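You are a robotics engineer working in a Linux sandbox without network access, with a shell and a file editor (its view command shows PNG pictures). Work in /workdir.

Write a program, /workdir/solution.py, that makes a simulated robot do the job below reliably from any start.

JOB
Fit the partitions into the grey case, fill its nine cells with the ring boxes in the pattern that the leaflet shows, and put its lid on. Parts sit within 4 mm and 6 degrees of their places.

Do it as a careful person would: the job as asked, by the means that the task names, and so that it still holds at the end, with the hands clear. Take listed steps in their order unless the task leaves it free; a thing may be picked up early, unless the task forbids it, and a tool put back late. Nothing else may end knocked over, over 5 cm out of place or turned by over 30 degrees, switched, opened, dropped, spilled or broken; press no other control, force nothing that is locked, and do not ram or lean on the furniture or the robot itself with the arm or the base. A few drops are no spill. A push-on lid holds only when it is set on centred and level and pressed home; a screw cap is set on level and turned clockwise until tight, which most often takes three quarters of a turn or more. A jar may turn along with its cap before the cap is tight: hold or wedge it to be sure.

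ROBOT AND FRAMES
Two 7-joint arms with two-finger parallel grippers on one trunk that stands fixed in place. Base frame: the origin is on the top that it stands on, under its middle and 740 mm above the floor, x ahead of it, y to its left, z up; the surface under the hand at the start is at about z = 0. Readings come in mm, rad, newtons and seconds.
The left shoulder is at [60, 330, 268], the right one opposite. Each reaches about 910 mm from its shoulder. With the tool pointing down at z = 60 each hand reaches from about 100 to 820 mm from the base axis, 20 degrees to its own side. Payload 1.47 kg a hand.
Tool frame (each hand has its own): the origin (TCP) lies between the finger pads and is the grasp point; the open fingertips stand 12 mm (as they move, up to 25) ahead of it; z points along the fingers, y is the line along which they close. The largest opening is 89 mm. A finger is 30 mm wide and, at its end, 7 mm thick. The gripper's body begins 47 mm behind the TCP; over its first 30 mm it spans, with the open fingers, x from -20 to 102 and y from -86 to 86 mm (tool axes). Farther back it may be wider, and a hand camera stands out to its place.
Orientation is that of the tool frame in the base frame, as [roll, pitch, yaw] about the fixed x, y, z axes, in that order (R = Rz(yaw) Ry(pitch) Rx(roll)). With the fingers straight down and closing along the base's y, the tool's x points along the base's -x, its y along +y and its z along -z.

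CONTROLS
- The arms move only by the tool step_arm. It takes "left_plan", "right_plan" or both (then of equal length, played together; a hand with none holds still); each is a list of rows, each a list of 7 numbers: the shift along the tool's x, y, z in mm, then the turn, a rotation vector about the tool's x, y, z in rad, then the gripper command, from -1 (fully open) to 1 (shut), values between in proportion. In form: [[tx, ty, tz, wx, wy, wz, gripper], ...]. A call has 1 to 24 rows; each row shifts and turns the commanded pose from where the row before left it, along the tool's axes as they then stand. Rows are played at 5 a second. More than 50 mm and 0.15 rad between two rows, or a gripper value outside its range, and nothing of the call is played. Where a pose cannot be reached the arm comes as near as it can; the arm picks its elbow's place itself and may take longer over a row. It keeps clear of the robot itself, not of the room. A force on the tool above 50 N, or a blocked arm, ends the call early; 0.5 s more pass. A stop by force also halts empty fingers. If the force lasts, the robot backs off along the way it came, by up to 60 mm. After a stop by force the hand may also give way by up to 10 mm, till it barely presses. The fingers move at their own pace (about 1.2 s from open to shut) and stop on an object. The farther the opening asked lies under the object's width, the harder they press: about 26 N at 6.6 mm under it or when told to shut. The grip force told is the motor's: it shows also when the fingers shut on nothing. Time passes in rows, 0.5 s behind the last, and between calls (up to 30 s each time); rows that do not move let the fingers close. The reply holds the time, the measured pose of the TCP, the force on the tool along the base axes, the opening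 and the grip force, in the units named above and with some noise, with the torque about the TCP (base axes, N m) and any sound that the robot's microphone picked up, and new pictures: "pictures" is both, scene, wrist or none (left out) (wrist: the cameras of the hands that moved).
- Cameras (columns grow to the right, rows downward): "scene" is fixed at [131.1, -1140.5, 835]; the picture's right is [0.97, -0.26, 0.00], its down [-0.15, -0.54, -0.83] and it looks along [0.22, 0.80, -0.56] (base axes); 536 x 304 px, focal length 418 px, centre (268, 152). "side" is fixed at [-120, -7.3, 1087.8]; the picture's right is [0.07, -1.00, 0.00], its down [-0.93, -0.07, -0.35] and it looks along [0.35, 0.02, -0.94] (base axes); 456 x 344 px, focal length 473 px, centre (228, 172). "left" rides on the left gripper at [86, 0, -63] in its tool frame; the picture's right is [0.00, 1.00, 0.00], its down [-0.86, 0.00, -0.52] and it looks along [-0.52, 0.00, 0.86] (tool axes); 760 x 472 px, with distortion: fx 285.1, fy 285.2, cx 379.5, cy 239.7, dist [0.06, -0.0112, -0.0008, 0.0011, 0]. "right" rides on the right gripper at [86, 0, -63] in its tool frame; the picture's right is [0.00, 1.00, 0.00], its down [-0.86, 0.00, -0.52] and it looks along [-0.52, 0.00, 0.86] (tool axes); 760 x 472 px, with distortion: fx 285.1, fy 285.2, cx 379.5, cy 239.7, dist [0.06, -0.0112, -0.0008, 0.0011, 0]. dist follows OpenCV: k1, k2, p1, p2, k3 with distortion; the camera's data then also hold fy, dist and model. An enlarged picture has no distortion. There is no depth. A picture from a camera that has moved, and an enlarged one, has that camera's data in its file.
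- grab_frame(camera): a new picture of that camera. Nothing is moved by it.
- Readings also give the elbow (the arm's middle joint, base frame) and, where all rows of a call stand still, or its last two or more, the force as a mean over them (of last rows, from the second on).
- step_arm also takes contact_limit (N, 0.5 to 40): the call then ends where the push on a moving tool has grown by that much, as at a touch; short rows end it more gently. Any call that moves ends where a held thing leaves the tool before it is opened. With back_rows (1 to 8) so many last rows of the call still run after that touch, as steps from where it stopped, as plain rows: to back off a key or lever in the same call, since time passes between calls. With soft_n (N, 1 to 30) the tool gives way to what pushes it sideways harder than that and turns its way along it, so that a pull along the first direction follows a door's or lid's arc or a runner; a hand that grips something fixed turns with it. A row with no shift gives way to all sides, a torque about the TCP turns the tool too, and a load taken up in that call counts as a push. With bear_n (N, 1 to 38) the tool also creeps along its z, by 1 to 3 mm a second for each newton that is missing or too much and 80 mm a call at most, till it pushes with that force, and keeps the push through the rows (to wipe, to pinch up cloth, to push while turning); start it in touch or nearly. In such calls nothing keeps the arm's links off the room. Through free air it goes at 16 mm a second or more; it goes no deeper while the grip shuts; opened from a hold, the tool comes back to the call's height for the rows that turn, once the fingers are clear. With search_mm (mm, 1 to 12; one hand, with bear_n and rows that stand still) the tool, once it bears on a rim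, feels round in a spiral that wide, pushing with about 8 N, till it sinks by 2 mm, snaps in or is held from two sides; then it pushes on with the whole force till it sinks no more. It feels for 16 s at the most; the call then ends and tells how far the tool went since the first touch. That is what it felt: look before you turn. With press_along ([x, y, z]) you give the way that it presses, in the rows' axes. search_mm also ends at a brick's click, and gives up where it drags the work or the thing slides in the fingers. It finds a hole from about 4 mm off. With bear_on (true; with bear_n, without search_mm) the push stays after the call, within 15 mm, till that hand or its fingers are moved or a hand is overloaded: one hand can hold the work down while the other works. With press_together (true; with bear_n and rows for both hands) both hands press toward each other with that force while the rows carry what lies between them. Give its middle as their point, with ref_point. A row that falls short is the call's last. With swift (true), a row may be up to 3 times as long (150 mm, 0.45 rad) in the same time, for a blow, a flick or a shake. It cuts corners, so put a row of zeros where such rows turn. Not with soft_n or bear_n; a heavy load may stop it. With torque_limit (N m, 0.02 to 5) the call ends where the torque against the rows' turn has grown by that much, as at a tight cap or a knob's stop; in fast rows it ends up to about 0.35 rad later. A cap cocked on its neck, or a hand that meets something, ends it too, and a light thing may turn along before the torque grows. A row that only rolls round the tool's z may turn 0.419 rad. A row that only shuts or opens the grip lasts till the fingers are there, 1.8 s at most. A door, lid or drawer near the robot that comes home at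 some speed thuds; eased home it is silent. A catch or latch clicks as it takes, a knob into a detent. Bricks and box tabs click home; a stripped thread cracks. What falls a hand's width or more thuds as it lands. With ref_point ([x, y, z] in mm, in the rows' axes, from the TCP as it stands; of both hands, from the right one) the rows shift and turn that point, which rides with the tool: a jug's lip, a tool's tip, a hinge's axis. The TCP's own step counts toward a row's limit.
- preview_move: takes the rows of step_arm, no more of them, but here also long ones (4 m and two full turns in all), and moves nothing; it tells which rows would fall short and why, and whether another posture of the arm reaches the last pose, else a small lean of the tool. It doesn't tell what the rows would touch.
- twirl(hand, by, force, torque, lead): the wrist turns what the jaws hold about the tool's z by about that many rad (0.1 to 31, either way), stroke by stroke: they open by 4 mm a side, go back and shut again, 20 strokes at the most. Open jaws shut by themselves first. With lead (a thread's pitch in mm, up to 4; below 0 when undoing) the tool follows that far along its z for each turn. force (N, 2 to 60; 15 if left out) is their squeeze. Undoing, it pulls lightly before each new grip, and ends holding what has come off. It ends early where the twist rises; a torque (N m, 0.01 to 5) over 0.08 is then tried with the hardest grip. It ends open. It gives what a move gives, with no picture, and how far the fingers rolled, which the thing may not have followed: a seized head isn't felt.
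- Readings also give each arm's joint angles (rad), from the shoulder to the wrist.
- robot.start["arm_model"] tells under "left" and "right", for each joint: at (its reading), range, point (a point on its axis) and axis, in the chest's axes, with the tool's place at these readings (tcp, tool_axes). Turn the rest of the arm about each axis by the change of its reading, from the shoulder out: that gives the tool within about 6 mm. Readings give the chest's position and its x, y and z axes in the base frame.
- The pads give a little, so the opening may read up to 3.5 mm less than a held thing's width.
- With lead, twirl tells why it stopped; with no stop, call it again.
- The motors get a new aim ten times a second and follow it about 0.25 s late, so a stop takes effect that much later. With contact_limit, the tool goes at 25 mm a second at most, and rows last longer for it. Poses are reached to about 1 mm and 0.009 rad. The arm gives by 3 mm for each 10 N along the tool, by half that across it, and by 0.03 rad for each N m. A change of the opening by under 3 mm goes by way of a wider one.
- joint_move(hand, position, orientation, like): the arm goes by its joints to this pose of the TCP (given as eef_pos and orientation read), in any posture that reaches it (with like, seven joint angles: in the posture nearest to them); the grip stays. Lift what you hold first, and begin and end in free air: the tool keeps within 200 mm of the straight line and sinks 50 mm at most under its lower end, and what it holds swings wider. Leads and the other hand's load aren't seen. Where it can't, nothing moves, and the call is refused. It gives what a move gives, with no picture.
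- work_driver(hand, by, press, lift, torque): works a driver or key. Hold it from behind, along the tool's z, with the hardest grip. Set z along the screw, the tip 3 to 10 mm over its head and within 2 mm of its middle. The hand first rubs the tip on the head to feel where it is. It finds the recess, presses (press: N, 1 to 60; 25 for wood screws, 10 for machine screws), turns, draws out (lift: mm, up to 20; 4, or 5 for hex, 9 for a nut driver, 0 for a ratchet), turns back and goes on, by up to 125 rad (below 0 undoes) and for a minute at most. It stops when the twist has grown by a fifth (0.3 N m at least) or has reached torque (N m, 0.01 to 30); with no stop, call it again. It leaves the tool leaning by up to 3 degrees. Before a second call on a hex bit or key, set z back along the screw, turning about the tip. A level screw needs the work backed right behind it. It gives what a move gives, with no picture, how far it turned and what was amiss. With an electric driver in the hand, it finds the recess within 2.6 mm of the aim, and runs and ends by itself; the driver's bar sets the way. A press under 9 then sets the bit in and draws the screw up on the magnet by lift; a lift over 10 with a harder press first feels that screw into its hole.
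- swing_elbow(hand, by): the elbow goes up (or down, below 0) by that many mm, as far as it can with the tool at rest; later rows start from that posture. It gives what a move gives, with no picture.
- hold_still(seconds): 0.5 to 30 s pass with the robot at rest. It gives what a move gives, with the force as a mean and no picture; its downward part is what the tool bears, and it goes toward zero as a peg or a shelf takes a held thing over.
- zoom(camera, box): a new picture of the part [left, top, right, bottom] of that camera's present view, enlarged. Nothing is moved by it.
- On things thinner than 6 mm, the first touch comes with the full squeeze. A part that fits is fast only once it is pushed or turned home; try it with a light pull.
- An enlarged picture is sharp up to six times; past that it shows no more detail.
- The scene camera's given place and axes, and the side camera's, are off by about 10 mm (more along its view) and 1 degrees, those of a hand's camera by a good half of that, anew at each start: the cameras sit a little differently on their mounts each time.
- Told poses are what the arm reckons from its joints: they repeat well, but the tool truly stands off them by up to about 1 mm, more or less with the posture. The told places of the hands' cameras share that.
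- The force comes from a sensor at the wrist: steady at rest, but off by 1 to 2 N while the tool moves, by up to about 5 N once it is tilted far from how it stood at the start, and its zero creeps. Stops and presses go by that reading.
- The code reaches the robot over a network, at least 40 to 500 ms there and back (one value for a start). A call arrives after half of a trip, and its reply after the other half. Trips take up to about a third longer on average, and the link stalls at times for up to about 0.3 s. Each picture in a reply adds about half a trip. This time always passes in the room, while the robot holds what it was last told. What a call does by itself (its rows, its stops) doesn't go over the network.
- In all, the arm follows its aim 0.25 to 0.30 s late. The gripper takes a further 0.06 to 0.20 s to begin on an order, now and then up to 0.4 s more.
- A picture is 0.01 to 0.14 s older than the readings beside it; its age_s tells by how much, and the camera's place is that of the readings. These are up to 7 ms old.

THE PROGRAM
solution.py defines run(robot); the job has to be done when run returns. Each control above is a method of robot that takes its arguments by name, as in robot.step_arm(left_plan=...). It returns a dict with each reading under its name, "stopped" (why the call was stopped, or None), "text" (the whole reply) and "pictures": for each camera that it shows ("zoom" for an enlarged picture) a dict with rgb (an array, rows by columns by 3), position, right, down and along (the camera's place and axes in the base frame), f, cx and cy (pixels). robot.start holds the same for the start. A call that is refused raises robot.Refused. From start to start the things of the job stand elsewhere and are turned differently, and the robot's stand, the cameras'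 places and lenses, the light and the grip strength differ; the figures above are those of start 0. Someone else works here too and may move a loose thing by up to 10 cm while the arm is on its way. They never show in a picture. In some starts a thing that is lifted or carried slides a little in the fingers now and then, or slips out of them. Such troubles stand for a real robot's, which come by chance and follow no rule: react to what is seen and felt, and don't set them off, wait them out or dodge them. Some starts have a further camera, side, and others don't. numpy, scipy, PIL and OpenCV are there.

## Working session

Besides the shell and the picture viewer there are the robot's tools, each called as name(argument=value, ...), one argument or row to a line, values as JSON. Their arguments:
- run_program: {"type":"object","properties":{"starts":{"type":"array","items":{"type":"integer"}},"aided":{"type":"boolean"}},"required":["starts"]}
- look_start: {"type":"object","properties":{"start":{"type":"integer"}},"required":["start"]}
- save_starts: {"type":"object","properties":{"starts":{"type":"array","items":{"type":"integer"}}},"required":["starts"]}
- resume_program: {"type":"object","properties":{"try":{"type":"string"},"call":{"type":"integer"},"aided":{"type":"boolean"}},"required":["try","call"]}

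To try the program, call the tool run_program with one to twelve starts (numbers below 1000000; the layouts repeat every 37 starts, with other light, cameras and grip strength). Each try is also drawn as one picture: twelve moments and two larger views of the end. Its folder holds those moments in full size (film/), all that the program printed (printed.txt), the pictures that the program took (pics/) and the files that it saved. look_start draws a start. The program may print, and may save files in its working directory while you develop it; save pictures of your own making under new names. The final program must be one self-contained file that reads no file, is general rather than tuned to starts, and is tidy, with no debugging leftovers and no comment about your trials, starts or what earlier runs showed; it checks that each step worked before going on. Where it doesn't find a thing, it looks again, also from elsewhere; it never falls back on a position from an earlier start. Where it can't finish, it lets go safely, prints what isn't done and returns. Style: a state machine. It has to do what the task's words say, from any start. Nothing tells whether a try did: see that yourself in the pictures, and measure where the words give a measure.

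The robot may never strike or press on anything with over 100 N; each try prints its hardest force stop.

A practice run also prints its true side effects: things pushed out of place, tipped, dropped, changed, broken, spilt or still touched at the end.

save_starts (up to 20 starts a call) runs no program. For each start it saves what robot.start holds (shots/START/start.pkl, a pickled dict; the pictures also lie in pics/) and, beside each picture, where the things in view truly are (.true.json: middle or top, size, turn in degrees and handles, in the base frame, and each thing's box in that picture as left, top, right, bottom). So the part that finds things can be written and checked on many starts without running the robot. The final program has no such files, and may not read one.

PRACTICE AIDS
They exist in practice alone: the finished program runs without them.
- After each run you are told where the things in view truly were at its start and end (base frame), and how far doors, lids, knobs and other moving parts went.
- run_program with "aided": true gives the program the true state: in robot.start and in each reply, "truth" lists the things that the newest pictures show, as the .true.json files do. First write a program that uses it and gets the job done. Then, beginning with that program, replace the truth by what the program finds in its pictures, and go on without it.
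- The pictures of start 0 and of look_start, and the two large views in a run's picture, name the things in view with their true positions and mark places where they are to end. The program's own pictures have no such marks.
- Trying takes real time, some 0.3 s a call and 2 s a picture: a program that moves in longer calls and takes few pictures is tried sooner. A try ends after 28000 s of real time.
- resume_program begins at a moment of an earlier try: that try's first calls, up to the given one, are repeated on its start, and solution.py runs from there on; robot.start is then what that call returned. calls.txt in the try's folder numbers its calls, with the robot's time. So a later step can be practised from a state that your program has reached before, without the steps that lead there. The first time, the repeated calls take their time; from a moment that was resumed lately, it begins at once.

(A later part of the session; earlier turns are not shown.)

run_program(
  starts=[2,6,7,16,20,15],
  aided=true,
)

```text
start 2: the program ran to its end; ended at 479 s after 245 calls; force stops 0; side effects: none; picture: runs/010_start2/film.png
truly, at the start (base frame, mm): long partition middle [229.0, -365.0, 17.0], turned -90.0 degrees; short partition middle [297.0, -365.0, 17.0], turned -90.0 degrees; long partition middle [263.0, -365.0, 17.0], turned -90.0 degrees; short partition middle [331.0, -365.0, 17.0], turned -90.0 degrees; red ring box middle [229.0, 102.0, 20.0], turned -167.0 degrees; green ring box middle [146.0, 170.0, 20.0], turned -140.0 degrees; blue ring box middle [393.0, 115.0, 20.0], turned -63.0 degrees; cream ring box middle [351.0, 280.0, 20.0], turned -172.0 degrees; yellow ring box middle [277.0, 210.0, 20.0], turned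 -176.0 degrees; cream ring box middle [377.0, 196.0, 20.0], turned 0.0 degrees; blue ring box middle [216.0, -6.0, 20.0], turned 93.0 degrees; green ring box middle [207.0, -120.0, 20.0], turned 10.0 degrees; red ring box middle [472.0, 146.0, 20.0], turned -8.0 degrees; window lid middle [570.0, -385.0, 24.0], turned -26.0 degrees; case leaflet middle [625.0, -23.0, 133.0], turned -90.0 degrees; trade case middle [365.0, -110.0, 13.0], turned -90.0 degrees
truly, at the end (base frame, mm): long partition middle [394.0, -109.0, 14.0], turned -90.0 degrees; short partition middle [365.0, -144.0, 14.0], turned 0.0 degrees; long partition middle [337.0, -110.0, 14.0], turned -90.0 degrees; short partition middle [365.0, -75.0, 14.0], turned 0.0 degrees; red ring box middle [422.0, -178.0, 23.0], turned 90.0 degrees; green ring box middle [423.0, -109.0, 23.0], turned 90.0 degrees; blue ring box middle [423.0, -41.0, 23.0], turned -90.0 degrees; cream ring box middle [366.0, -179.0, 23.0], turned 90.0 degrees; yellow ring box middle [367.0, -110.0, 23.0], turned 90.0 degrees; cream ring box middle [367.0, -41.0, 23.0], turned -90.0 degrees; blue ring box middle [309.0, -177.0, 23.0], turned 90.0 degrees; green ring box middle [310.0, -109.0, 23.0], turned 90.0 degrees; red ring box middle [309.0, -42.0, 23.0], turned -90.0 degrees; window lid middle [365.0, -109.0, 41.0], turned -90.0 degrees; trade case middle [366.0, -110.0, 13.0], turned -90.0 degrees; case leaflet middle [625.0, -23.0, 133.0], turned -90.0 degrees
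3
    placed (array([ 0., -1.,  0.]), -90.0, 0, [3.0, 43.0])
yellow ring box at (0, 0) in the case right cost 1.3 lean 0 width 40.0 [277. 210.  20.]
    lifted off [-0.2 -0.1  0.1] 0.0 tilt 0 [58.0, 98.0] 
    hover off [-0.8  0.4  0.5] 0.0 tilt 0 [48.0, 88.0] 
    gap 0.3
    placed (array([-1.,  1.,  0.]), 90.0, 0, [3.0, 43.0])
cream ring box at (0, -68) in the case right cost 1.9 lean 0 width 40.0 [351. 280.  20.]
    lifted off [-1.  -0.7  0.3] 0.0 tilt 0 [58.0, 98.0] 
    hover off [-0.6  0.1  0.2] 0.2 tilt 0 [48.0, 88.0] 
    gap -0.2
    placed (array([-1.,  1.,  0.]), 90.0, 0, [3.0, 43.0])
red ring box at (-56, 68) in the case right cost 1.6 lean 0 width 40.0 [472. 146.  20.]
    lifted off [-0.8  0.4 -0.2] 0.0 tilt 0 [58.0, 98.0] 
    hover off [ 0.2 -1.2 -0.2] -0.3 tilt 0 [48.0, 88.0] 
    gap 0.3
    placed (array([ 0., -1.,  0.]), -90.0, 0, [3.0, 43.0])
green ring box at (-56, 0) in the case right cost 1.8 lean 0 width 40.0 [ 207. -120.   20.]
    lifted off [-0.2  0.2  0. ] 0.0 tilt 0 [58.0, 98.0] 
    hover off [-0.4  0.6  0.1] 0.0 tilt 0 [48.0, 88.0] 
    gap -0.1
    placed (array([1., 0., 0.]), 90.0, 0, [3.0, 43.0])
blue ring box at (-56, -68) in the case right cost 2.0 lean 0 width 40.0 [216.  -6.  20.]
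    lifted off [0.1 0.5 0. ] 0.0 tilt 0 [58.0, 98.0] 
    hover off [-0.1  1.3  0.1] -0.2 tilt 0 [48.0, 88.0] 
    gap 0.3
    placed (array([0., 1., 0.]), 90.0, 0, [3.0, 43.0])
lid at (0, 0) in the case right cost 1.3 lean 0 width 22.0 [ 570. -385.   14.]
  closed r t452 [ 570.2 -385.3   55.2] err [ 0.2 -0.3 -0.3] F [-0.6 -0.2  0.6] T [ 0.1  -0.04  0.02] w 21.9  []
    lifted off [ 0.7 -0.  -0.7] 0.1 tilt 0 [65.0, 113.0] 
  legs 4 0.2s
    hover off [ 0.3 -0.5 -0.2] -0.1 tilt 0 [47.0, 96.0] 
  lowered r t470 [ 365.3 -109.8   72.3] err [0. 0. 0.] F [-0.5 -0.3  0.9] T [ 0.04 -0.07  0.  ] w 21.9 stopped in row 12 (right hand): the force on the tool changed by as much as was asked; the commanded pose now lies on the row's line, as far along as  []
    gap 0.1
    lowered off [ 0.6 -0.5 -0.1] -0.1 tilt 0 [17.0, 65.0] 
  pressed r t473 [ 365.9 -109.4   72.1] err [0. 0. 0.] F [-5.4 -4.4 18.9] T [-0.02  0.15  0.01] w 21.9  []
    gap -0.09999999999999432
    pressed off [-0.  -1.1  0.1] -0.1 tilt 0 [17.0, 65.0] 
    placed (array([-1.,  0.,  0.]), -90.0, 0, [17.0, 65.0])
{'joint_move': [48, 159.90288734436035, 160.59999999999997], 'grab_frame': [84, 169.8858232498169, 0], 'step_arm': [113, 342.31614089012146, 317.3]} 674.872710943222 5.196128548

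start 6: the program ran to its end; ended at 314 s after 180 calls; force stops 0; side effects: ring box is still touched; picture: runs/010_start6/film.png
truly, at the start (base frame, mm): long partition middle [229.0, -115.0, 17.0], turned -90.0 degrees; short partition middle [297.0, -115.0, 17.0], turned -90.0 degrees; long partition middle [263.0, -115.0, 17.0], turned -90.0 degrees; short partition middle [331.0, -115.0, 17.0], turned -90.0 degrees; red ring box middle [237.0, 380.0, 20.0], turned -170.0 degrees; green ring box middle [502.0, 512.0, 20.0], turned -138.0 degrees; blue ring box middle [262.0, 459.0, 20.0], turned -109.0 degrees; cream ring box middle [133.0, 464.0, 20.0], turned 158.0 degrees; yellow ring box middle [465.0, 313.0, 20.0], turned 107.0 degrees; cream ring box middle [446.0, 427.0, 20.0], turned -137.0 degrees; blue ring box middle [134.0, 82.0, 20.0], turned 121.0 degrees; green ring box middle [132.0, 164.0, 20.0], turned 14.0 degrees; red ring box middle [192.0, 243.0, 20.0], turned 75.0 degrees; window lid middle [546.0, -168.0, 24.0], turned 116.0 degrees; trade case middle [365.0, 140.0, 13.0], turned -90.0 degrees; case leaflet middle [624.0, 220.0, 133.0], turned -90.0 degrees
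truly, at the end (base frame, mm): long partition middle [393.0, 140.0, 14.0], turned -90.0 degrees; short partition middle [365.0, 174.0, 14.0], turned 180.0 degrees; long partition middle [337.0, 140.0, 14.0], turned -90.0 degrees; short partition middle [365.0, 106.0, 14.0], turned -180.0 degrees; red ring box middle [237.0, 380.0, 20.0], turned -170.0 degrees; green ring box middle [423.0, 140.0, 23.0], turned 90.0 degrees; cream ring box middle [352.0, 569.0, 165.0], turned 112.0 degrees; yellow ring box middle [365.0, 140.0, 23.0], turned 90.0 degrees; cream ring box middle [365.0, 208.0, 23.0], turned -90.0 degrees; blue ring box middle [134.0, 82.0, 20.0], turned 121.0 degrees; green ring box middle [132.0, 164.0, 20.0], turned 14.0 degrees; red ring box middle [421.0, 73.0, 23.0], turned 90.0 degrees; window lid middle [546.0, -168.0, 24.0], turned 116.0 degrees
at (0, -34) in the case left cost 1.4 lean 0 width 3 [ 331. -115.   17.]
  closed l t145 [ 331.2 -115.2   38.4] err [ 0.2 -0.2 -0.3] F [ 0.1 -0.2  0.3] T [0.03 0.02 0.  ] w 2.9  []
    lifted off [0.3 0.4 0. ] 0.0 tilt 0 [64.0, 86.0] 
    hover off [ 0.5 -0.2  0.1] -0.2 tilt 0 [30.0, 54.0] 
  lowered l t155 [365.  105.3  56.3] err [0. 0. 0.] F [-0.1  0.  -0.1] T [ 0.   -0.02  0.  ] w 2.9 stopped in row 5 (left hand): the force on the tool changed by as much as was asked; the commanded pose now lies on the row's line, as far along as th []
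    gap 20.9
    placed (array([0., 0., 0.]), -180.0, 0, [3.0, 25.0])
blue ring box at (56, 68) in the case left cost 2.1 lean 0 width 40.0 [262. 459.  20.]
    lifted off [-0.1 -0.3  0.2] 0.0 tilt 0 [59.0, 99.0] 
    hover off [-0.4  0.2 -0.3] -0.3 tilt 0 [48.0, 88.0] 
    gap 0.1
    placed (array([ 0., -1.,  0.]), -90.0, 0, [3.0, 43.0])
green ring box at (56, 0) in the case left cost 1.1 lean 0 width 40.0 [502. 512.  20.]
    lifted off [ 0.1 -1.1 -0.7] 0.0 tilt 0 [58.0, 98.0] 
  legs 3 0.0s
    hover off [ 0.6  0.  -0.3] 0.1 tilt 0 [48.0, 88.0] 
    gap 0.0
    placed (array([0., 0., 0.]), 90.0, 0, [3.0, 43.0])
red ring box at (56, -68) in the case right cost 2.0 lean 0 width 40.0 [192. 243.  20.]
  legs 2 0.0s
    lifted off [ 0.2 -0.3 -0.1] 0.0 tilt 0 [58.0, 98.0] 
    hover off [-0.   0.2 -0. ] 0.2 tilt 0 [48.0, 88.0] 
    gap 0.0
    placed (array([1., 0., 0.]), 90.0, 0, [3.0, 43.0])
cream ring box at (0, 68) in the case left cost 2.0 lean 0 width 40.0 [446. 427.  20.]
    lifted off [-0.5 -1.3  0.4] -0.0 tilt 0 [58.0, 98.0] 
    hover off [-0.6  0.1  0.4] 0.1 tilt 0 [48.0, 88.0] 
    gap 0.1
    placed (array([0., 0., 0.]), -90.0, 0, [3.0, 43.0])
yellow ring box at (0, 0) in the case left cost 1.4 lean 0 width 40.0 [465. 313.  20.]
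    lifted off [0.  0.1 0.6] 0.0 tilt 0 [58.0, 98.0] 
    hover off [ 0.2 -0.2 -0.3] -0.2 tilt 0 [48.0, 88.0] 
    gap -0.2
    placed (array([0., 0., 0.]), 90.0, 0, [3.0, 43.0])
cream ring box at (0, -68) in the case left cost 4.1 lean 0 width 40.0 [133. 464.  20.]
  legs 3 0.0s
    lifted off [ 0.1 -0.  -0. ] -0.0 tilt 0 [58.0, 98.0] 
  legs 3 0.0s
REFUSED it found no way there; nothing moved [ 0.33 -0.61 -0.61  2.78  1.82 -0.56 -0.48] [ 0.41 -0.43 -0.36  2.68  1.2  -0.15 -0.6 ]
TROUBLE refused
{'joint_move': [43, 140.91657829284668, 131.00000000000014], 'grab_frame': [60, 113.58857297897339, 0], 'step_arm': [76, 212.04999423027039, 182.99999999999986]} 469.5111119747162 4.696463996

start 7: the program ran to its end; ended at 396 s after 232 calls; force stops 0; side effects: none; picture: runs/010_start7/film.png
truly, at the start (base frame, mm): long partition middle [229.0, -115.0, 17.0], turned -90.0 degrees; short partition middle [297.0, -115.0, 17.0], turned -90.0 degrees; long partition middle [263.0, -115.0, 17.0], turned -90.0 degrees; short partition middle [331.0, -115.0, 17.0], turned -90.0 degrees; red ring box middle [276.0, 353.0, 20.0], turned -65.0 degrees; green ring box middle [323.0, 476.0, 20.0], turned -77.0 degrees; blue ring box middle [393.0, 573.0, 20.0], turned -173.0 degrees; cream ring box middle [202.0, 198.0, 20.0], turned -52.0 degrees; yellow ring box middle [584.0, 537.0, 20.0], turned -144.0 degrees; cream ring box middle [292.0, 571.0, 20.0], turned -154.0 degrees; blue ring box middle [109.0, 462.0, 20.0], turned -76.0 degrees; green ring box middle [120.0, 204.0, 20.0], turned -141.0 degrees; red ring box middle [402.0, 319.0, 20.0], turned -89.0 degrees; window lid middle [520.0, -139.0, 24.0], turned -100.0 degrees; trade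 case middle [365.0, 140.0, 13.0], turned -90.0 degrees; case leaflet middle [585.0, 267.0, 133.0], turned -86.0 degrees
truly, at the end (base frame, mm): long partition middle [393.0, 140.0, 14.0], turned -90.0 degrees; short partition middle [365.0, 174.0, 14.0], turned 0.0 degrees; long partition middle [337.0, 140.0, 14.0], turned -90.0 degrees; short partition middle [365.0, 106.0, 14.0], turned 0.0 degrees; red ring box middle [309.0, 208.0, 23.0], turned -90.0 degrees; green ring box middle [421.0, 140.0, 23.0], turned -90.0 degrees; blue ring box middle [422.0, 207.0, 23.0], turned 90.0 degrees; cream ring box middle [365.0, 72.0, 23.0], turned -90.0 degrees; yellow ring box middle [365.0, 140.0, 23.0], turned 90.0 degrees; cream ring box middle [367.0, 212.0, 23.0], turned 90.0 degrees; blue ring box middle [109.0, 462.0, 20.0], turned -76.0 degrees; green ring box middle [120.0, 204.0, 20.0], turned -141.0 degrees; red ring box middle [423.0, 73.0, 23.0], turned -90.0 degrees; window lid middle [520.0, -139.0, 24.0], turned -100.0 degrees; trade case middle [365.0, 140.0, 13.0], turned -90.0 degrees; case leaflet middle [585.0, 267.0, 133.0], turned -86.0 degrees
ing left the tool; the commanded pose is now the measured one
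    lost off [  0.4  -0.  -45.7] -0.1 tilt 0 [0.0, 40.0] 
{'name': 'red ring box', 'centre': [402.0, 319.0, 20.0], 'size': [54.0, 40.0, 40.0], 'yaw': -89.0, 'tilt': 0, 'foot_top_z': [0.0, 40.0]}
red ring box at (56, -68) in the case left cost 1.0 lean 0 width 40.0 [402. 319.  20.]
    lifted off [-0.1  0.1  0.2] 0.0 tilt 0 [58.0, 98.0] 
    hover off [ 0.2 -0.1  0.4] -0.0 tilt 0 [49.0, 89.0] 
    gap -0.2
    placed (array([1., 0., 0.]), -90.0, 0, [3.0, 43.0])
cream ring box at (0, 68) in the case left cost 1.3 lean 0 width 40.0 [292. 571.  20.]
    lifted off [-0.5  0.4 -0.1] 0.0 tilt 0 [58.0, 98.0] 
    hover off [-0.8 -0.2  0.6] 0.0 tilt 0 [48.0, 88.0] 
    gap 0.0
    placed (array([0., 0., 0.]), 90.0, 0, [3.0, 43.0])
yellow ring box at (0, 0) in the case left cost 4.3 lean 14 width 54.0 [584. 537.  20.]
  legs 3 0.1s
  closed l t318 [581.9 540.4  51.2] err [0.2 0.3 0.6] F [0.5 0.2 0.3] T [-0.06  0.   -0.03] w 52.8  []
    lifted off [ 0.1 -0.7  0.2] 0.0 tilt 1 [58.0, 98.0] [54.0, 40.0, 40.0]
  legs 4 0.1s
    hover off [ 0.4  0.6 -0.5] -0.1 tilt 1 [48.0, 89.0] [54.0, 40.0, 40.0]
  lowered l t336 [369.5 139.7  54.2] err [0. 0. 0.] F [0.4 0.4 0.5] T [-0.04  0.08 -0.01] w 52.8 stopped in row 17 (left hand): the force on the tool changed by as much as was asked; the commanded pose now lies on the row's line, as far along as t []
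    gap 0.0
    placed (array([0., 0., 0.]), 90.0, 0, [3.0, 43.0])
cream ring box at (0, -68) in the case right cost 1.9 lean 0 width 40.0 [202. 198.  20.]
  legs 2 0.0s
    lifted off [ 0.4 -0.2 -0.4] -0.0 tilt 0 [58.0, 98.0] 
    hover off [ 0.2 -0.4  0.5] 0.1 tilt 0 [49.0, 89.0] 
    gap 0.0
    placed (array([0., 0., 0.]), -90.0, 0, [3.0, 43.0])
red ring box at (-56, 68) in the case right cost 2.3 lean 0 width 40.0 [276. 353.  20.]
    lifted off [0.3 0.1 0. ] 0.0 tilt 0 [58.0, 98.0] 
    hover off [0.4 0.9 0.4] 0.1 tilt 0 [49.0, 89.0] 
    gap 0.0
    placed (array([0., 0., 0.]), -90.0, 0, [3.0, 43.0])
green ring box at (-56, 0) in the case right cost 1.6 lean 0 width 40.0 [120. 204.  20.]
REFUSED it found no way there; nothing moved [ 1.14  0.53 -0.    1.66 -0.    0.96 -0.43] [ 1.42  0.34  0.04  1.92 -0.02  0.89  0.79]
TROUBLE refused
{'joint_move': [51, 161.59920358657837, 148.19999999999982], 'grab_frame': [77, 142.569997549057, 0], 'step_arm': [101, 280.5356864929199, 243.60000000000016], 'hold_still': [2, 3.036806583404541, 4.0]} 590.5780811309814 4.855301486

start 16: the program ran to its end; ended at 82 s after 48 calls; force stops 0; side effects: none; picture: runs/010_start16/film.png
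truly, at the start (base frame, mm): long partition middle [179.0, -365.0, 17.0], turned -90.0 degrees; short partition middle [247.0, -365.0, 17.0], turned -90.0 degrees; long partition middle [213.0, -365.0, 17.0], turned -90.0 degrees; short partition middle [281.0, -365.0, 17.0], turned -90.0 degrees; red ring box middle [118.0, 99.0, 20.0], turned -8.0 degrees; green ring box middle [437.0, 303.0, 20.0], turned 65.0 degrees; blue ring box middle [238.0, 343.0, 20.0], turned -35.0 degrees; cream ring box middle [212.0, 47.0, 20.0], turned 4.0 degrees; yellow ring box middle [39.0, 195.0, 20.0], turned 1.0 degrees; cream ring box middle [406.0, 207.0, 20.0], turned 15.0 degrees; blue ring box middle [142.0, -84.0, 20.0], turned 87.0 degrees; green ring box middle [345.0, 80.0, 20.0], turned -13.0 degrees; red ring box middle [425.0, 64.0, 20.0], turned 14.0 degrees; window lid middle [496.0, -436.0, 24.0], turned 173.0 degrees; case leaflet middle [580.0, -26.0, 133.0], turned -90.0 degrees; trade case middle [315.0, -110.0, 13.0], turned -90.0 degrees
truly, at the end (base frame, mm): long partition middle [179.0, -365.0, 17.0], turned -90.0 degrees; short partition middle [247.0, -365.0, 17.0], turned -90.0 degrees; long partition middle [343.0, -110.0, 14.0], turned -90.0 degrees; short partition middle [281.0, -365.0, 17.0], turned -90.0 degrees; red ring box middle [118.0, 99.0, 20.0], turned -8.0 degrees; green ring box middle [437.0, 303.0, 20.0], turned 65.0 degrees; blue ring box middle [238.0, 343.0, 20.0], turned -35.0 degrees; cream ring box middle [212.0, 47.0, 20.0], turned 4.0 degrees; yellow ring box middle [39.0, 195.0, 20.0], turned 1.0 degrees; cream ring box middle [406.0, 207.0, 20.0], turned 15.0 degrees; blue ring box middle [142.0, -84.0, 20.0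], turned 87.0 degrees; green ring box middle [345.0, 80.0, 20.0], turned -13.0 degrees; red ring box middle [425.0, 64.0, 20.0], turned 14.0 degrees; window lid middle [496.0, -436.0, 24.0], turned 173.0 degrees; trade case middle [315.0, -110.0, 13.0], turned -90.0 degrees; case leaflet middle [580.0, -26.0, 133.0], turned -90.0 degrees
  legs 4 0.1s
parts 14
long partition at (28, 0) in the case left cost 2.5 lean 0 width 3 [ 213. -365.   17.]
  legs 2 0.0s
  closed l t65 [ 213.  -353.1   38.7] err [ 0.  -0.1  0. ] F [ 0.3 -0.2  0.1] T [0.02 0.05 0.  ] w 2.9  []
    lifted off [0.4 0.3 0.2] 0.0 tilt 0 [64.0, 86.0] 
    hover off [-0.2 -0.5 -1. ] -0.2 tilt 0 [30.0, 53.0] 
  lowered l t75 [343.2 -98.3  35.8] err [0. 0. 0.] F [ 0.1 -0.2  0.8] T [0.01 0.03 0.  ] w 2.9 stopped in row 11 (left hand): the force on the tool changed by as much as was asked; the commanded pose now lies on the row's line, as far along as t []
    gap 0.1
    placed (array([0., 0., 0.]), -90.0, 0, [3.0, 25.0])
long partition at (-28, 0) in the case left cost 3.2 lean 0 width 3 [ 179. -365.   17.]
  legs 2 0.1s
REFUSED it found no way there; nothing moved [ 1.29  0.12 -0.32  1.66  0.04  1.36  2.53] [ 1.26  1.24  0.59  0.49 -0.56  1.49 -0.04]
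TROUBLE refused
{'joint_move': [21, 60.761014461517334, 60.499999999999986], 'grab_frame': [17, 37.038750648498535, 0], 'step_arm': [9, 27.605929851531982, 21.000000000000014]} 126.92450952529907 2.18964307

start 20: the program ran to its end; ended at 355 s after 243 calls; force stops 0; side effects: none; picture: runs/010_start20/film.png
truly, at the start (base frame, mm): long partition middle [179.0, 135.0, 17.0], turned -90.0 degrees; short partition middle [247.0, 135.0, 17.0], turned -90.0 degrees; long partition middle [213.0, 135.0, 17.0], turned -90.0 degrees; short partition middle [281.0, 135.0, 17.0], turned -90.0 degrees; red ring box middle [17.0, 454.0, 20.0], turned -81.0 degrees; green ring box middle [430.0, 774.0, 20.0], turned -115.0 degrees; blue ring box middle [218.0, 570.0, 20.0], turned 73.0 degrees; cream ring box middle [399.0, 693.0, 20.0], turned -61.0 degrees; yellow ring box middle [367.0, 600.0, 20.0], turned -72.0 degrees; cream ring box middle [148.0, 792.0, 20.0], turned 178.0 degrees; blue ring box middle [111.0, 466.0, 20.0], turned -121.0 degrees; green ring box middle [210.0, 691.0, 20.0], turned -165.0 degrees; red ring box middle [18.0, 602.0, 20.0], turned 38.0 degrees; window lid middle [455.0, 69.0, 24.0], turned -153.0 degrees; keeper disc middle [395.0, -115.0, 8.0], turned -90.0 degrees; small tape reel middle [440.0, -205.0, 10.0], turned -90.0 degrees
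truly, at the end (base frame, mm): long partition middle [287.0, 390.0, 14.0], turned 90.0 degrees; short partition middle [315.0, 356.0, 14.0], turned 0.0 degrees; long partition middle [343.0, 390.0, 14.0], turned -90.0 degrees; short partition middle [315.0, 424.0, 14.0], turned 0.0 degrees; red ring box middle [259.0, 459.0, 23.0], turned -90.0 degrees; green ring box middle [259.0, 390.0, 23.0], turned -90.0 degrees; blue ring box middle [373.0, 458.0, 23.0], turned 90.0 degrees; cream ring box middle [317.0, 458.0, 23.0], turned -91.0 degrees; yellow ring box middle [316.0, 391.0, 23.0], turned -90.0 degrees; cream ring box middle [317.0, 322.0, 23.0], turned 91.0 degrees; blue ring box middle [260.0, 322.0, 23.0], turned 90.0 degrees; green ring box middle [373.0, 390.0, 23.0], turned 90.0 degrees; red ring box middle [374.0, 322.0, 23.0], turned -90.0 degrees; window lid middle [316.0, 390.0, 41.0], turned -90.0 degrees; trade case middle [315.0, 390.0, 13.0], turned -90.0 degrees; case leaflet middle [573.0, 488.0, 133.0], turned -89.0 degrees
p -0.5
    placed (array([0., 0., 0.]), -90.0, 0, [3.0, 43.0])
yellow ring box at (0, 0) in the case left cost 1.4 lean 0 width 40.0 [367. 600.  20.]
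    lifted off [0.  0.1 0.6] 0.0 tilt 0 [59.0, 99.0] 
    hover off [-0.4  0.  -0.3] -0.1 tilt 0 [48.0, 88.0] 
    gap -0.5
    placed (array([-1.,  0.,  0.]), -90.0, 0, [3.0, 43.0])
cream ring box at (0, -68) in the case left cost 1.7 lean 0 width 40.0 [148. 792.  20.]
    lifted off [-0.2 -0.7  0.2] -0.0 tilt 0 [58.0, 98.0] 
    hover off [-0.3  0.1  0.3] -0.0 tilt 0 [48.0, 89.0] 
    gap -0.2
    placed (array([0., 0., 0.]), 90.0, 0, [3.0, 43.0])
red ring box at (-56, 68) in the case left cost 4.0 lean 26 width 40.0 [ 17. 454.  20.]
    lifted off [-0.3 -1.2 -0.1] 0.1 tilt 0 [58.0, 99.0] 
    hover off [-0.3 -0.6 -0.3] 0.0 tilt 0 [48.0, 88.0] 
    gap 0.2
    placed (array([-1.,  0.,  0.]), -90.0, 0, [3.0, 43.0])
green ring box at (-56, 0) in the case left cost 3.3 lean 0 width 40.0 [430. 774.  20.]
    lifted off [ 0.2 -0.2  0.3] 0.0 tilt 0 [58.0, 98.0] 
    hover off [-0.4 -0.7  1.1] -0.1 tilt 0 [49.0, 89.0] 
    gap -0.7
    placed (array([0., 0., 0.]), -90.0, 0, [3.0, 43.0])
blue ring box at (-56, -68) in the case left cost 4.5 lean 26 width 40.0 [111. 466.  20.]
    lifted off [ 0.1 -1.2  0.2] 0.0 tilt 0 [58.0, 98.0] 
  legs 2 0.0s
    hover off [ 0.9 -0.7  0.1] 0.1 tilt 0 [48.0, 88.0] 
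    gap 0.1
    placed (array([0., 0., 0.]), 90.0, 0, [3.0, 43.0])
lid at (0, 0) in the case left cost 1.5 lean 0 width 22.0 [455.  69.  14.]
  closed l t337 [454.9  68.8  55.3] err [-0.1 -0.2 -0.2] F [-0.3 -0.2  0.3] T [ 0.   -0.22  0.  ] w 22.1  []
    lifted off [ 0.1 -0.2 -0.4] 0.0 tilt 0 [65.0, 113.0] 
  legs 3 0.1s
    hover off [0.3 0.2 0. ] -0.1 tilt 0 [47.0, 96.0] 
  lowered l t349 [315.7 389.9  71.9] err [0. 0. 0.] F [0.  0.  0.8] T [-0.08 -0.02  0.  ] w 22.1 stopped in row 12 (left hand): the force on the tool changed by as much as was asked; the commanded pose now lies on the row's line, as far along as t []
    gap -0.4
    lowered off [0.1 0.4 0.4] -0.1 tilt 0 [17.0, 65.0] 
  pressed l t352 [316.4 390.   71.7] err [0. 0. 0.] F [-7.3 -1.4 19.1] T [-0.11  0.14  0.11] w 22.1  []
    gap -0.5999999999999801
    pressed off [ 0.3 -0.2  0.6] -0.3 tilt 0 [17.0, 65.0] 
    placed (array([0., 1., 0.]), -90.0, 0, [17.0, 65.0])
{'joint_move': [44, 123.14345979690552, 100.70000000000005], 'grab_frame': [82, 136.4901623725891, 0], 'step_arm': [117, 318.5512583255768, 253.99999999999994]} 582.2650694847107 6.388702951

start 15: the program ran to its end; ended at 468 s after 264 calls; force stops 0; side effects: none; picture: runs/010_start15/film.png
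truly, at the start (base frame, mm): long partition middle [229.0, -265.0, 17.0], turned -90.0 degrees; short partition middle [297.0, -265.0, 17.0], turned -90.0 degrees; long partition middle [263.0, -265.0, 17.0], turned -90.0 degrees; short partition middle [331.0, -265.0, 17.0], turned -90.0 degrees; red ring box middle [297.0, 287.0, 20.0], turned -67.0 degrees; green ring box middle [356.0, 387.0, 20.0], turned 173.0 degrees; blue ring box middle [83.0, -53.0, 20.0], turned -80.0 degrees; cream ring box middle [175.0, 59.0, 20.0], turned -60.0 degrees; yellow ring box middle [389.0, 313.0, 20.0], turned 108.0 degrees; cream ring box middle [262.0, 185.0, 20.0], turned 141.0 degrees; blue ring box middle [388.0, 222.0, 20.0], turned 164.0 degrees; green ring box middle [74.0, 123.0, 20.0], turned -123.0 degrees; red ring box middle [546.0, 354.0, 20.0], turned 32.0 degrees; window lid middle [569.0, -304.0, 24.0], turned -57.0 degrees; trade case middle [365.0, -10.0, 13.0], turned -90.0 degrees; case leaflet middle [622.0, 73.0, 133.0], turned -91.0 degrees
truly, at the end (base frame, mm): long partition middle [393.0, -10.0, 14.0], turned -90.0 degrees; short partition middle [366.0, 24.0, 14.0], turned 0.0 degrees; long partition middle [338.0, -10.0, 14.0], turned -90.0 degrees; short partition middle [366.0, -43.0, 14.0], turned 0.0 degrees; red ring box middle [423.0, -78.0, 23.0], turned -90.0 degrees; green ring box middle [424.0, -10.0, 23.0], turned 90.0 degrees; blue ring box middle [310.0, -78.0, 23.0], turned -90.0 degrees; cream ring box middle [366.0, 59.0, 23.0], turned -90.0 degrees; yellow ring box middle [367.0, -10.0, 23.0], turned 90.0 degrees; cream ring box middle [367.0, -77.0, 23.0], turned 90.0 degrees; blue ring box middle [424.0, 59.0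, 23.0], turned 90.0 degrees; green ring box middle [310.0, -9.0, 23.0], turned -90.0 degrees; red ring box middle [310.0, 58.0, 23.0], turned -90.0 degrees; window lid middle [366.0, -9.0, 41.0], turned -90.0 degrees; trade case middle [366.0, -10.0, 13.0], turned -90.0 degrees; case leaflet middle [622.0, 73.0, 133.0], turned -91.0 degrees
.03  0.02] w 22.1  []
  LIFT STOP r t425 [ 569.1 -303.9  104.8] err [0. 0. 0.] F [0. 0. 1.] T [ 0.01 -0.01  0.  ] w 0.0 stopped in row 7 (right hand): the held thing left the tool; the commanded pose is now the measured one []
    lifted off [  0.3  -0.7 -49.2] 0.0 tilt 0 [0.0, 48.0] 
t: 424.9
left_eef_pos: [484.0, 352.2, 499.3]
left_orientation: [-3.135, -0.098, -1.604]
left_contact_force: [-0.1, -0.3, -0.4]
left_wrist_torque: [0.05, -0.01, -0.01]
left_grip_width: 47.3
left_grip_force: 0.2
left_joint angles: [1.429, -0.087, -1.443, 1.25, 0.012, 1.901, -1.611]
left_elbow: [108.8, 356.1, 559.8]
right_eef_pos: [569.1, -303.9, 104.8]
right_orientation: [-3.138, 0.0, 2.143]
right_contact_force: [0.0, 0.0, 1.0]
right_wrist_torque: [0.01, -0.01, 0.0]
right_grip_width: 0.0
right_grip_force: 16.4
right_joint angles: [-0.017, 0.291, 0.073, 2.047, -0.03, 0.808, -2.072]
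right_elbow: [194.0, -329.0, 534.0]
right joints allow a turn about the tool's z of: [5.76, -1.047]
chest position: [-0.1, -0.0, 268.1]
chest axes: [[1.0, 0.0, 0.0], [0.0, 1.0, 0.0], [0.0, 0.0, 1.0]]
stopped in row 7 (right hand): the held thing left the tool; the commanded pose is now the measured one
    lost off [  0.3  -0.5 -49.2] 0.0 tilt 0 [0.0, 48.0] 
{'name': 'window lid', 'centre': [569.0, -304.0, 24.0], 'size': [214.0, 178.0, 48.0], 'yaw': -57.0, 'tilt': 0, 'foot_top_z': [0.0, 48.0]}
lid at (0, 0) in the case right cost 1.1 lean 0 width 22.0 [ 569. -304.   14.]
  closed r t445 [ 569.  -304.2   55.3] err [ 0.  -0.2 -0.2] F [ 0.7 -0.4  0.9] T [0.12 0.27 0.01] w 22.1  []
    lifted off [-0.2  0.1  0.1] -0.0 tilt 0 [65.0, 113.0] 
  legs 3 0.1s
    hover off [ 0.2 -0.2  0.5] -0.2 tilt 0 [46.0, 95.0] 
  lowered r t460 [365.4 -10.2  72.4] err [0. 0. 0.] F [-0.2 -0.4  0.9] T [ 0.03 -0.03  0.  ] w 22.1 stopped in row 12 (right hand): the force on the tool changed by as much as was asked; the commanded pose now lies on the row's line, as far along as  []
    gap 0.1
    lowered off [ 0.   0.5 -0.1] -0.2 tilt 0 [17.0, 65.0] 
  pressed r t463 [366.2  -9.4  72.2] err [0. 0. 0.] F [-4.5 -5.2 18.8] T [-0.05  0.25  0.01] w 22.1  []
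    gap -0.0999999999999801
    pressed off [0.2 0.3 0.1] -0.1 tilt 0 [17.0, 65.0] 
    placed (array([ 1., -1.,  0.]), -90.0, 0, [17.0, 65.0])
{'joint_move': [54, 165.62958097457886, 153.7], 'grab_frame': [89, 174.12056827545166, 0], 'step_arm': [120, 354.6492624282837, 311.09999999999997], 'hold_still': [1, 1.9793877601623535, 2.3000000000000114]} 699.6374106407166 5.850432411
```

```bash
cd /workdir; ls runs; for d in runs/010_*; do echo "== $d"; grep -n "MOVED\|STOP\|SLID\|lost\|HIT\|NOT SEEN\|TROUBLE\|REFUSED\|NO ROUTE\|no view\|posture diff\|parts \|tilt [1-9]" $d/printed.txt | cut -c1-260; grep -n " gap " $d/printed.txt | awk '{ if ($3>1.5 || $3<-1.5) print }'; done
```

```text
002_start1
004_start0
005_start0
006_start2
007_start0
008_start0
009_start0
010_start15
010_start16
010_start2
010_start20
010_start6
010_start7
== runs/010_start15
1:parts 14
43:  SLID [-0.29  0.88 -2.5 ]
84:  LIFT STOP r t425 [ 569.1 -303.9  104.8] err [0. 0. 0.] F [0. 0. 1.] T [ 0.01 -0.01  0.  ] w 0.0 stopped in row 7 (right hand): the held thing left the tool; the commanded pose is now the measured one []
107:    lost off [  0.3  -0.5 -49.2] 0.0 tilt 0 [0.0, 48.0] 
== runs/010_start16
2:parts 14
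13:REFUSED it found no way there; nothing moved [ 1.29  0.12 -0.32  1.66  0.04  1.36  2.53] [ 1.26  1.24  0.59  0.49 -0.56  1.49 -0.04]
14:TROUBLE refused
== runs/010_start2
1:parts 14
== runs/010_start20
2:no view calib right
3:no view calib right
4:no view calib right
5:no view calib right
6:no view survey right
7:parts 14
43:  HIT l t143 [210.5 691.6  62. ] err [0. 0. 0.] F [-0.3 -0.4  1.3] T [-0.01  0.    0.01] w 55.9 stopped in row 8 (left hand): the force on the tool changed by as much as was asked; the commanded pose now lies on the row's line, as far along as th []
46:  MOVED (np.float64(59.665735560705194), np.float64(0.017453292519943566)) {'name': 'green ring box', 'centre': [164.0, 729.0, 20.0], 'size': [54.0, 40.0, 40.0], 'yaw': -166.0, 'tilt': 0, 'foot_top_z': [0.0, 40.0]}
== runs/010_start6
2:parts 14
63:REFUSED it found no way there; nothing moved [ 0.33 -0.61 -0.61  2.78  1.82 -0.56 -0.48] [ 0.41 -0.43 -0.36  2.68  1.2  -0.15 -0.6 ]
64:TROUBLE refused
30:    gap 20.9
== runs/010_start7
2:parts 14
27:  LIFT STOP l t145 [ 330.3 -113.9   69.3] err [0. 0. 0.] F [-0.2 -0.5  0.3] T [ 0.07 -0.03 -0.02] w 0.0 stopped in row 5 (left hand): the held thing left the tool; the commanded pose is now the measured one []
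51:    lost off [  0.8   0.9 -32.1] 0.0 tilt 0 [6.0, 28.0] 
73:  LIFT STOP l t244 [402.  319.   95.3] err [0. 0. 0.] F [0.5 0.2 0.1] T [-0.03  0.07 -0.02] w 0.0 stopped in row 6 (left hand): the held thing left the tool; the commanded pose is now the measured one []
97:    lost off [  0.4  -0.  -45.7] -0.1 tilt 0 [0.0, 40.0] 
112:    lifted off [ 0.1 -0.7  0.2] 0.0 tilt 1 [58.0, 98.0] [54.0, 40.0, 40.0]
114:    hover off [ 0.4  0.6 -0.5] -0.1 tilt 1 [48.0, 89.0] [54.0, 40.0, 40.0]
130:REFUSED it found no way there; nothing moved [ 1.14  0.53 -0.    1.66 -0.    0.96 -0.43] [ 1.42  0.34  0.04  1.92 -0.02  0.89  0.79]
131:TROUBLE refused
16:    gap 19.6
23:    gap 6.6
```

```bash
cd /workdir; sed -n '/class Space/,$p' src/c_room.py; cat src/f_plan.py; cat runs/010_start7/calls.txt | head -20
```

```text
class Space:
    """The room that one arm has: walls, the rest of the robot, leaflet stands and low things."""

    # from the walls, the table top and the robot; links and tool from the stands; tool from low things
    MARGINS = np.array([22.0, 130.0, 10.0, 25.0, 25.0, 10.0])

    def __init__(self, chain, tool, walls, stands, things, other_arm):
        self.chain, self.tool, self.walls, self.stands, self.things = chain, tool, walls, stands, things
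        self.robot = np.vstack([POST_BALLS, other_arm[other_arm[:, 3] > 10]])

    def slack(self, joints, arm_only=False):
        """By how much each posture is clear beyond each margin."""
        links, tool = all_balls(self.chain, joints, self.tool)
        moving = links[:, FOOT.stop - 1:]
        coarse = tool[:, (self.tool[:, 3] > 5) | (np.arange(len(self.tool)) % 3 == 0)]
        both = np.concatenate([moving, coarse], 1)
        robot = np.min([ball_gap(np.concatenate([links[:, FAR_LINKS], coarse], 1), links[:, FOOT]),
                        ball_gap(coarse, links[:, 7:18]), ball_gap(both, self.robot)], 0)
        gaps = [block_gap(both, self.walls), moving[:, :, 2].min(1), robot, block_gap(moving, self.stands)]
        if not arm_only:
            gaps += [block_gap(tool, self.stands), block_gap(tool, self.things)]
        return np.column_stack(gaps) - self.MARGINS[:len(gaps)]

    def best_postures(self, target, near=None, count=3):
        """A few clear postures for the pose, unlike each other, as (cost, joints), the best first."""
        found = self.chain.postures(target)[::2]
        if not len(found):
            return []
        to_limit = np.minimum(found - self.chain.low, self.chain.high - found)
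        cost = ((600 - self.chain.forward(found)[1][:, 2]) / 300 + 0.25 * found[:, 2] ** 2 + 0.25 * found[:, 4] ** 2
                + 1.5 * np.exp(-to_limit / 0.2).sum(1) + 1.5 * np.exp(-np.abs(found[:, 5]) / 0.2)
                + 1.5 * np.exp(-(found[:, 3] - 0.4) / 0.25))
        if near is not None:
            cost += 0.15 * np.abs(found - near).sum(1)
        keep = cost < cost.min() + 3.5
        found, cost = found[keep], cost[keep]
        slack = self.slack(found, arm_only=True).min(1)
        cost = np.where(slack > 0, cost + 2.0 * np.exp(-np.maximum(slack, 0) / 12), np.inf)
        best = []
        while len(best) < count and np.isfinite(cost.min()):
            best.append((cost.min(), found[cost.argmin()]))
            cost[np.abs(found - best[-1][1]).max(1) < 0.6] = np.inf
        return best

    def passable(self, way, floor):
        for a, b in zip(way, way[1:]):
            between = line_points(a, b, 0.04)
            if (self.slack(between[::6]) < floor).any() or (self.slack(between) < floor).any():
                return False
        return True

    def route(self, start, goal):
        """Postures to go through, by straight joint moves; None if no way is found."""
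        floor = np.minimum(0.0, self.slack(np.array([start, goal])).min(0) - 2)
        ends = [(start, goal)]
        for height in (0, 25, 60, 130, 220):
            if height:
                lifted = [self.chain.follow(q, raised(self.chain.tool(q), height)) for q in (start, goal)]
                ends.append(tuple(old if new is None else new for old, new in zip(ends[-1], lifted)))
            a, b = ends[-1]
            low = [self.chain.tool(q)[2, 3] for q in (a, b)]
            middle = self.chain.tool((a + b) / 2)
            bowed = self.chain.follow((a + b) / 2, raised(middle, max(0.0, max(low) - middle[2, 3])))
            for way in ([start, a, b, goal], [start, a, bowed, b, goal]):
                if all(q is not None for q in way) and self.passable(way, floor):
                    return way[1:]
        dice = np.random.default_rng(1)
        for attempt in range(240):
            a, b = ends[attempt % len(ends)]
            spread = 0.25 + attempt / 250
            vias = [np.clip(a + (b - a) * share + dice.normal(0, spread, 7) * (1, 0.6, 1, 0.8, 0.6, 0.6, 0.6),
                            self.chain.low + 0.1, self.chain.high - 0.1)
                    for share in ((0.5,), (0.2, 0.8))[attempt % 2]]
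            way = [start, a, *vias, b, goal]
            if self.slack(np.array(vias)).min() > 10 and self.passable(way, floor):
                return way[1:]
        return None



# ---------------------------------------------------------------- planning a transfer

HOVER = 75.0


def space_for(arm, other, table, tool=None, without=None, other_joints=None):
    other_joints = other.joints if other_joints is None else other_joints
    balls = np.vstack([part[0] for part in all_balls(other.chain, other_joints, other.balls)])
    return Space(arm.chain, arm.balls if tool is None else tool, table.walls(), table.stands(), table.things(without), balls)


def shaft(space, low, height, near=None):
    """A posture at that height over a pose from which the tool can go straight down to it, as (cost, joints)."""
    for cost, joints in space.best_postures(low, near):
        way = [joints]
        for share in (0.33, 0.67, 1.0):
            if way[-1] is not None:
                way.append(space.chain.follow(way[-1], raised(low, height * share)))
        if way[-1] is not None and space.slack(np.array(way), arm_only=True).min() > 0:
            return cost, way[-1]
    return math.inf, None


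def finger_gap(tool_pose, openings, blocks):
    """Least gap between the tool and the blocks on its way straight down to a pose."""
    balls = np.vstack([tool_balls(opening) for opening in openings])
    return block_gap(np.array([moved_balls(raised(tool_pose, height), balls) for height in (0, 10, 20, 35, 60)]), blocks).min()


def stand_cost(table, tool_pose, opening):
    gap = finger_gap(tool_pose, (opening,), table.stands())
    return max(0.0, 30 - gap) / 10 if gap > 6 else math.inf


class Transfer:
    """One arm takes one part, with one grasp, to one pose."""

    def __init__(self, cost, arm, part, grasp, goal, over_part, over_goal):
        self.cost, self.arm, self.part, self.grasp, self.goal = cost, arm, part, grasp, goal
        self.over_part, self.over_goal = over_part, over_goal
        self.seat = None


def best_transfer(arms, table, part, goals, limit=math.inf):
    """The best way to bring the part to one of the poses, or None. The first arm is preferred, the idle one parked."""
    best = None
    around = table.things(without=part)
    around_goal = table.things(without=part, case=part.kind == "box")
    for grasp in sorted(grasps_for(part), key=lambda grasp: grasp.cost):
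        if grasp.cost + 1.5 > limit:
            break
        pick = part.pose @ grasp.local
        gap = finger_gap(pick, (grasp.opening, grasp.width), around)
        base = grasp.cost + max(0.0, 4 - gap) / 3 + stand_cost(table, pick, grasp.opening)
        if gap < 0.8 or base + 1.5 > limit:
            continue
        drops = [(goal, goal @ grasp.local) for goal in goals
                 if finger_gap(goal @ grasp.local, (grasp.width + 6,), around_goal) > 0.8]
        for swap, (arm, other) in zip((0.0, 0.8), itertools.permutations(arms)):
            if not drops or base + swap + 1.5 > limit:
                continue
            space = space_for(arm, other, table, tool_balls(grasp.opening), part, other.parking)
            start_cost, start = shaft(space, pick, HOVER)
            for goal, drop in drops:
                cost = base + swap + start_cost + stand_cost(table, drop, grasp.width + 6)
                if cost + 0.7 < limit:
                    end_cost, end = shaft(space, drop, HOVER * 0.7, start)
                    if cost + end_cost < limit:
                        limit = cost + end_cost
                        best = Transfer(limit, arm, part, grasp, goal, start, end)
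    return best


def both_ways(goal):
    return [goal, goal @ flat_pose(0, 0, 0, math.pi)]
1 5.6 s joint_move
2 7.7 s joint_move
3 7.9 s grab_frame
4 14.9 s joint_move
5 15.1 s grab_frame
6 19.7 s joint_move
7 19.9 s grab_frame
8 22.8 s joint_move
9 23.0 s grab_frame
10 25.3 s joint_move
11 25.5 s grab_frame
12 28.0 s joint_move
13 28.2 s grab_frame
14 30.9 s joint_move
15 33.5 s joint_move
16 35.7 s joint_move
17 35.9 s grab_frame
18 38.5 s joint_move
19 38.7 s grab_frame
20 43.3 s joint_move
```

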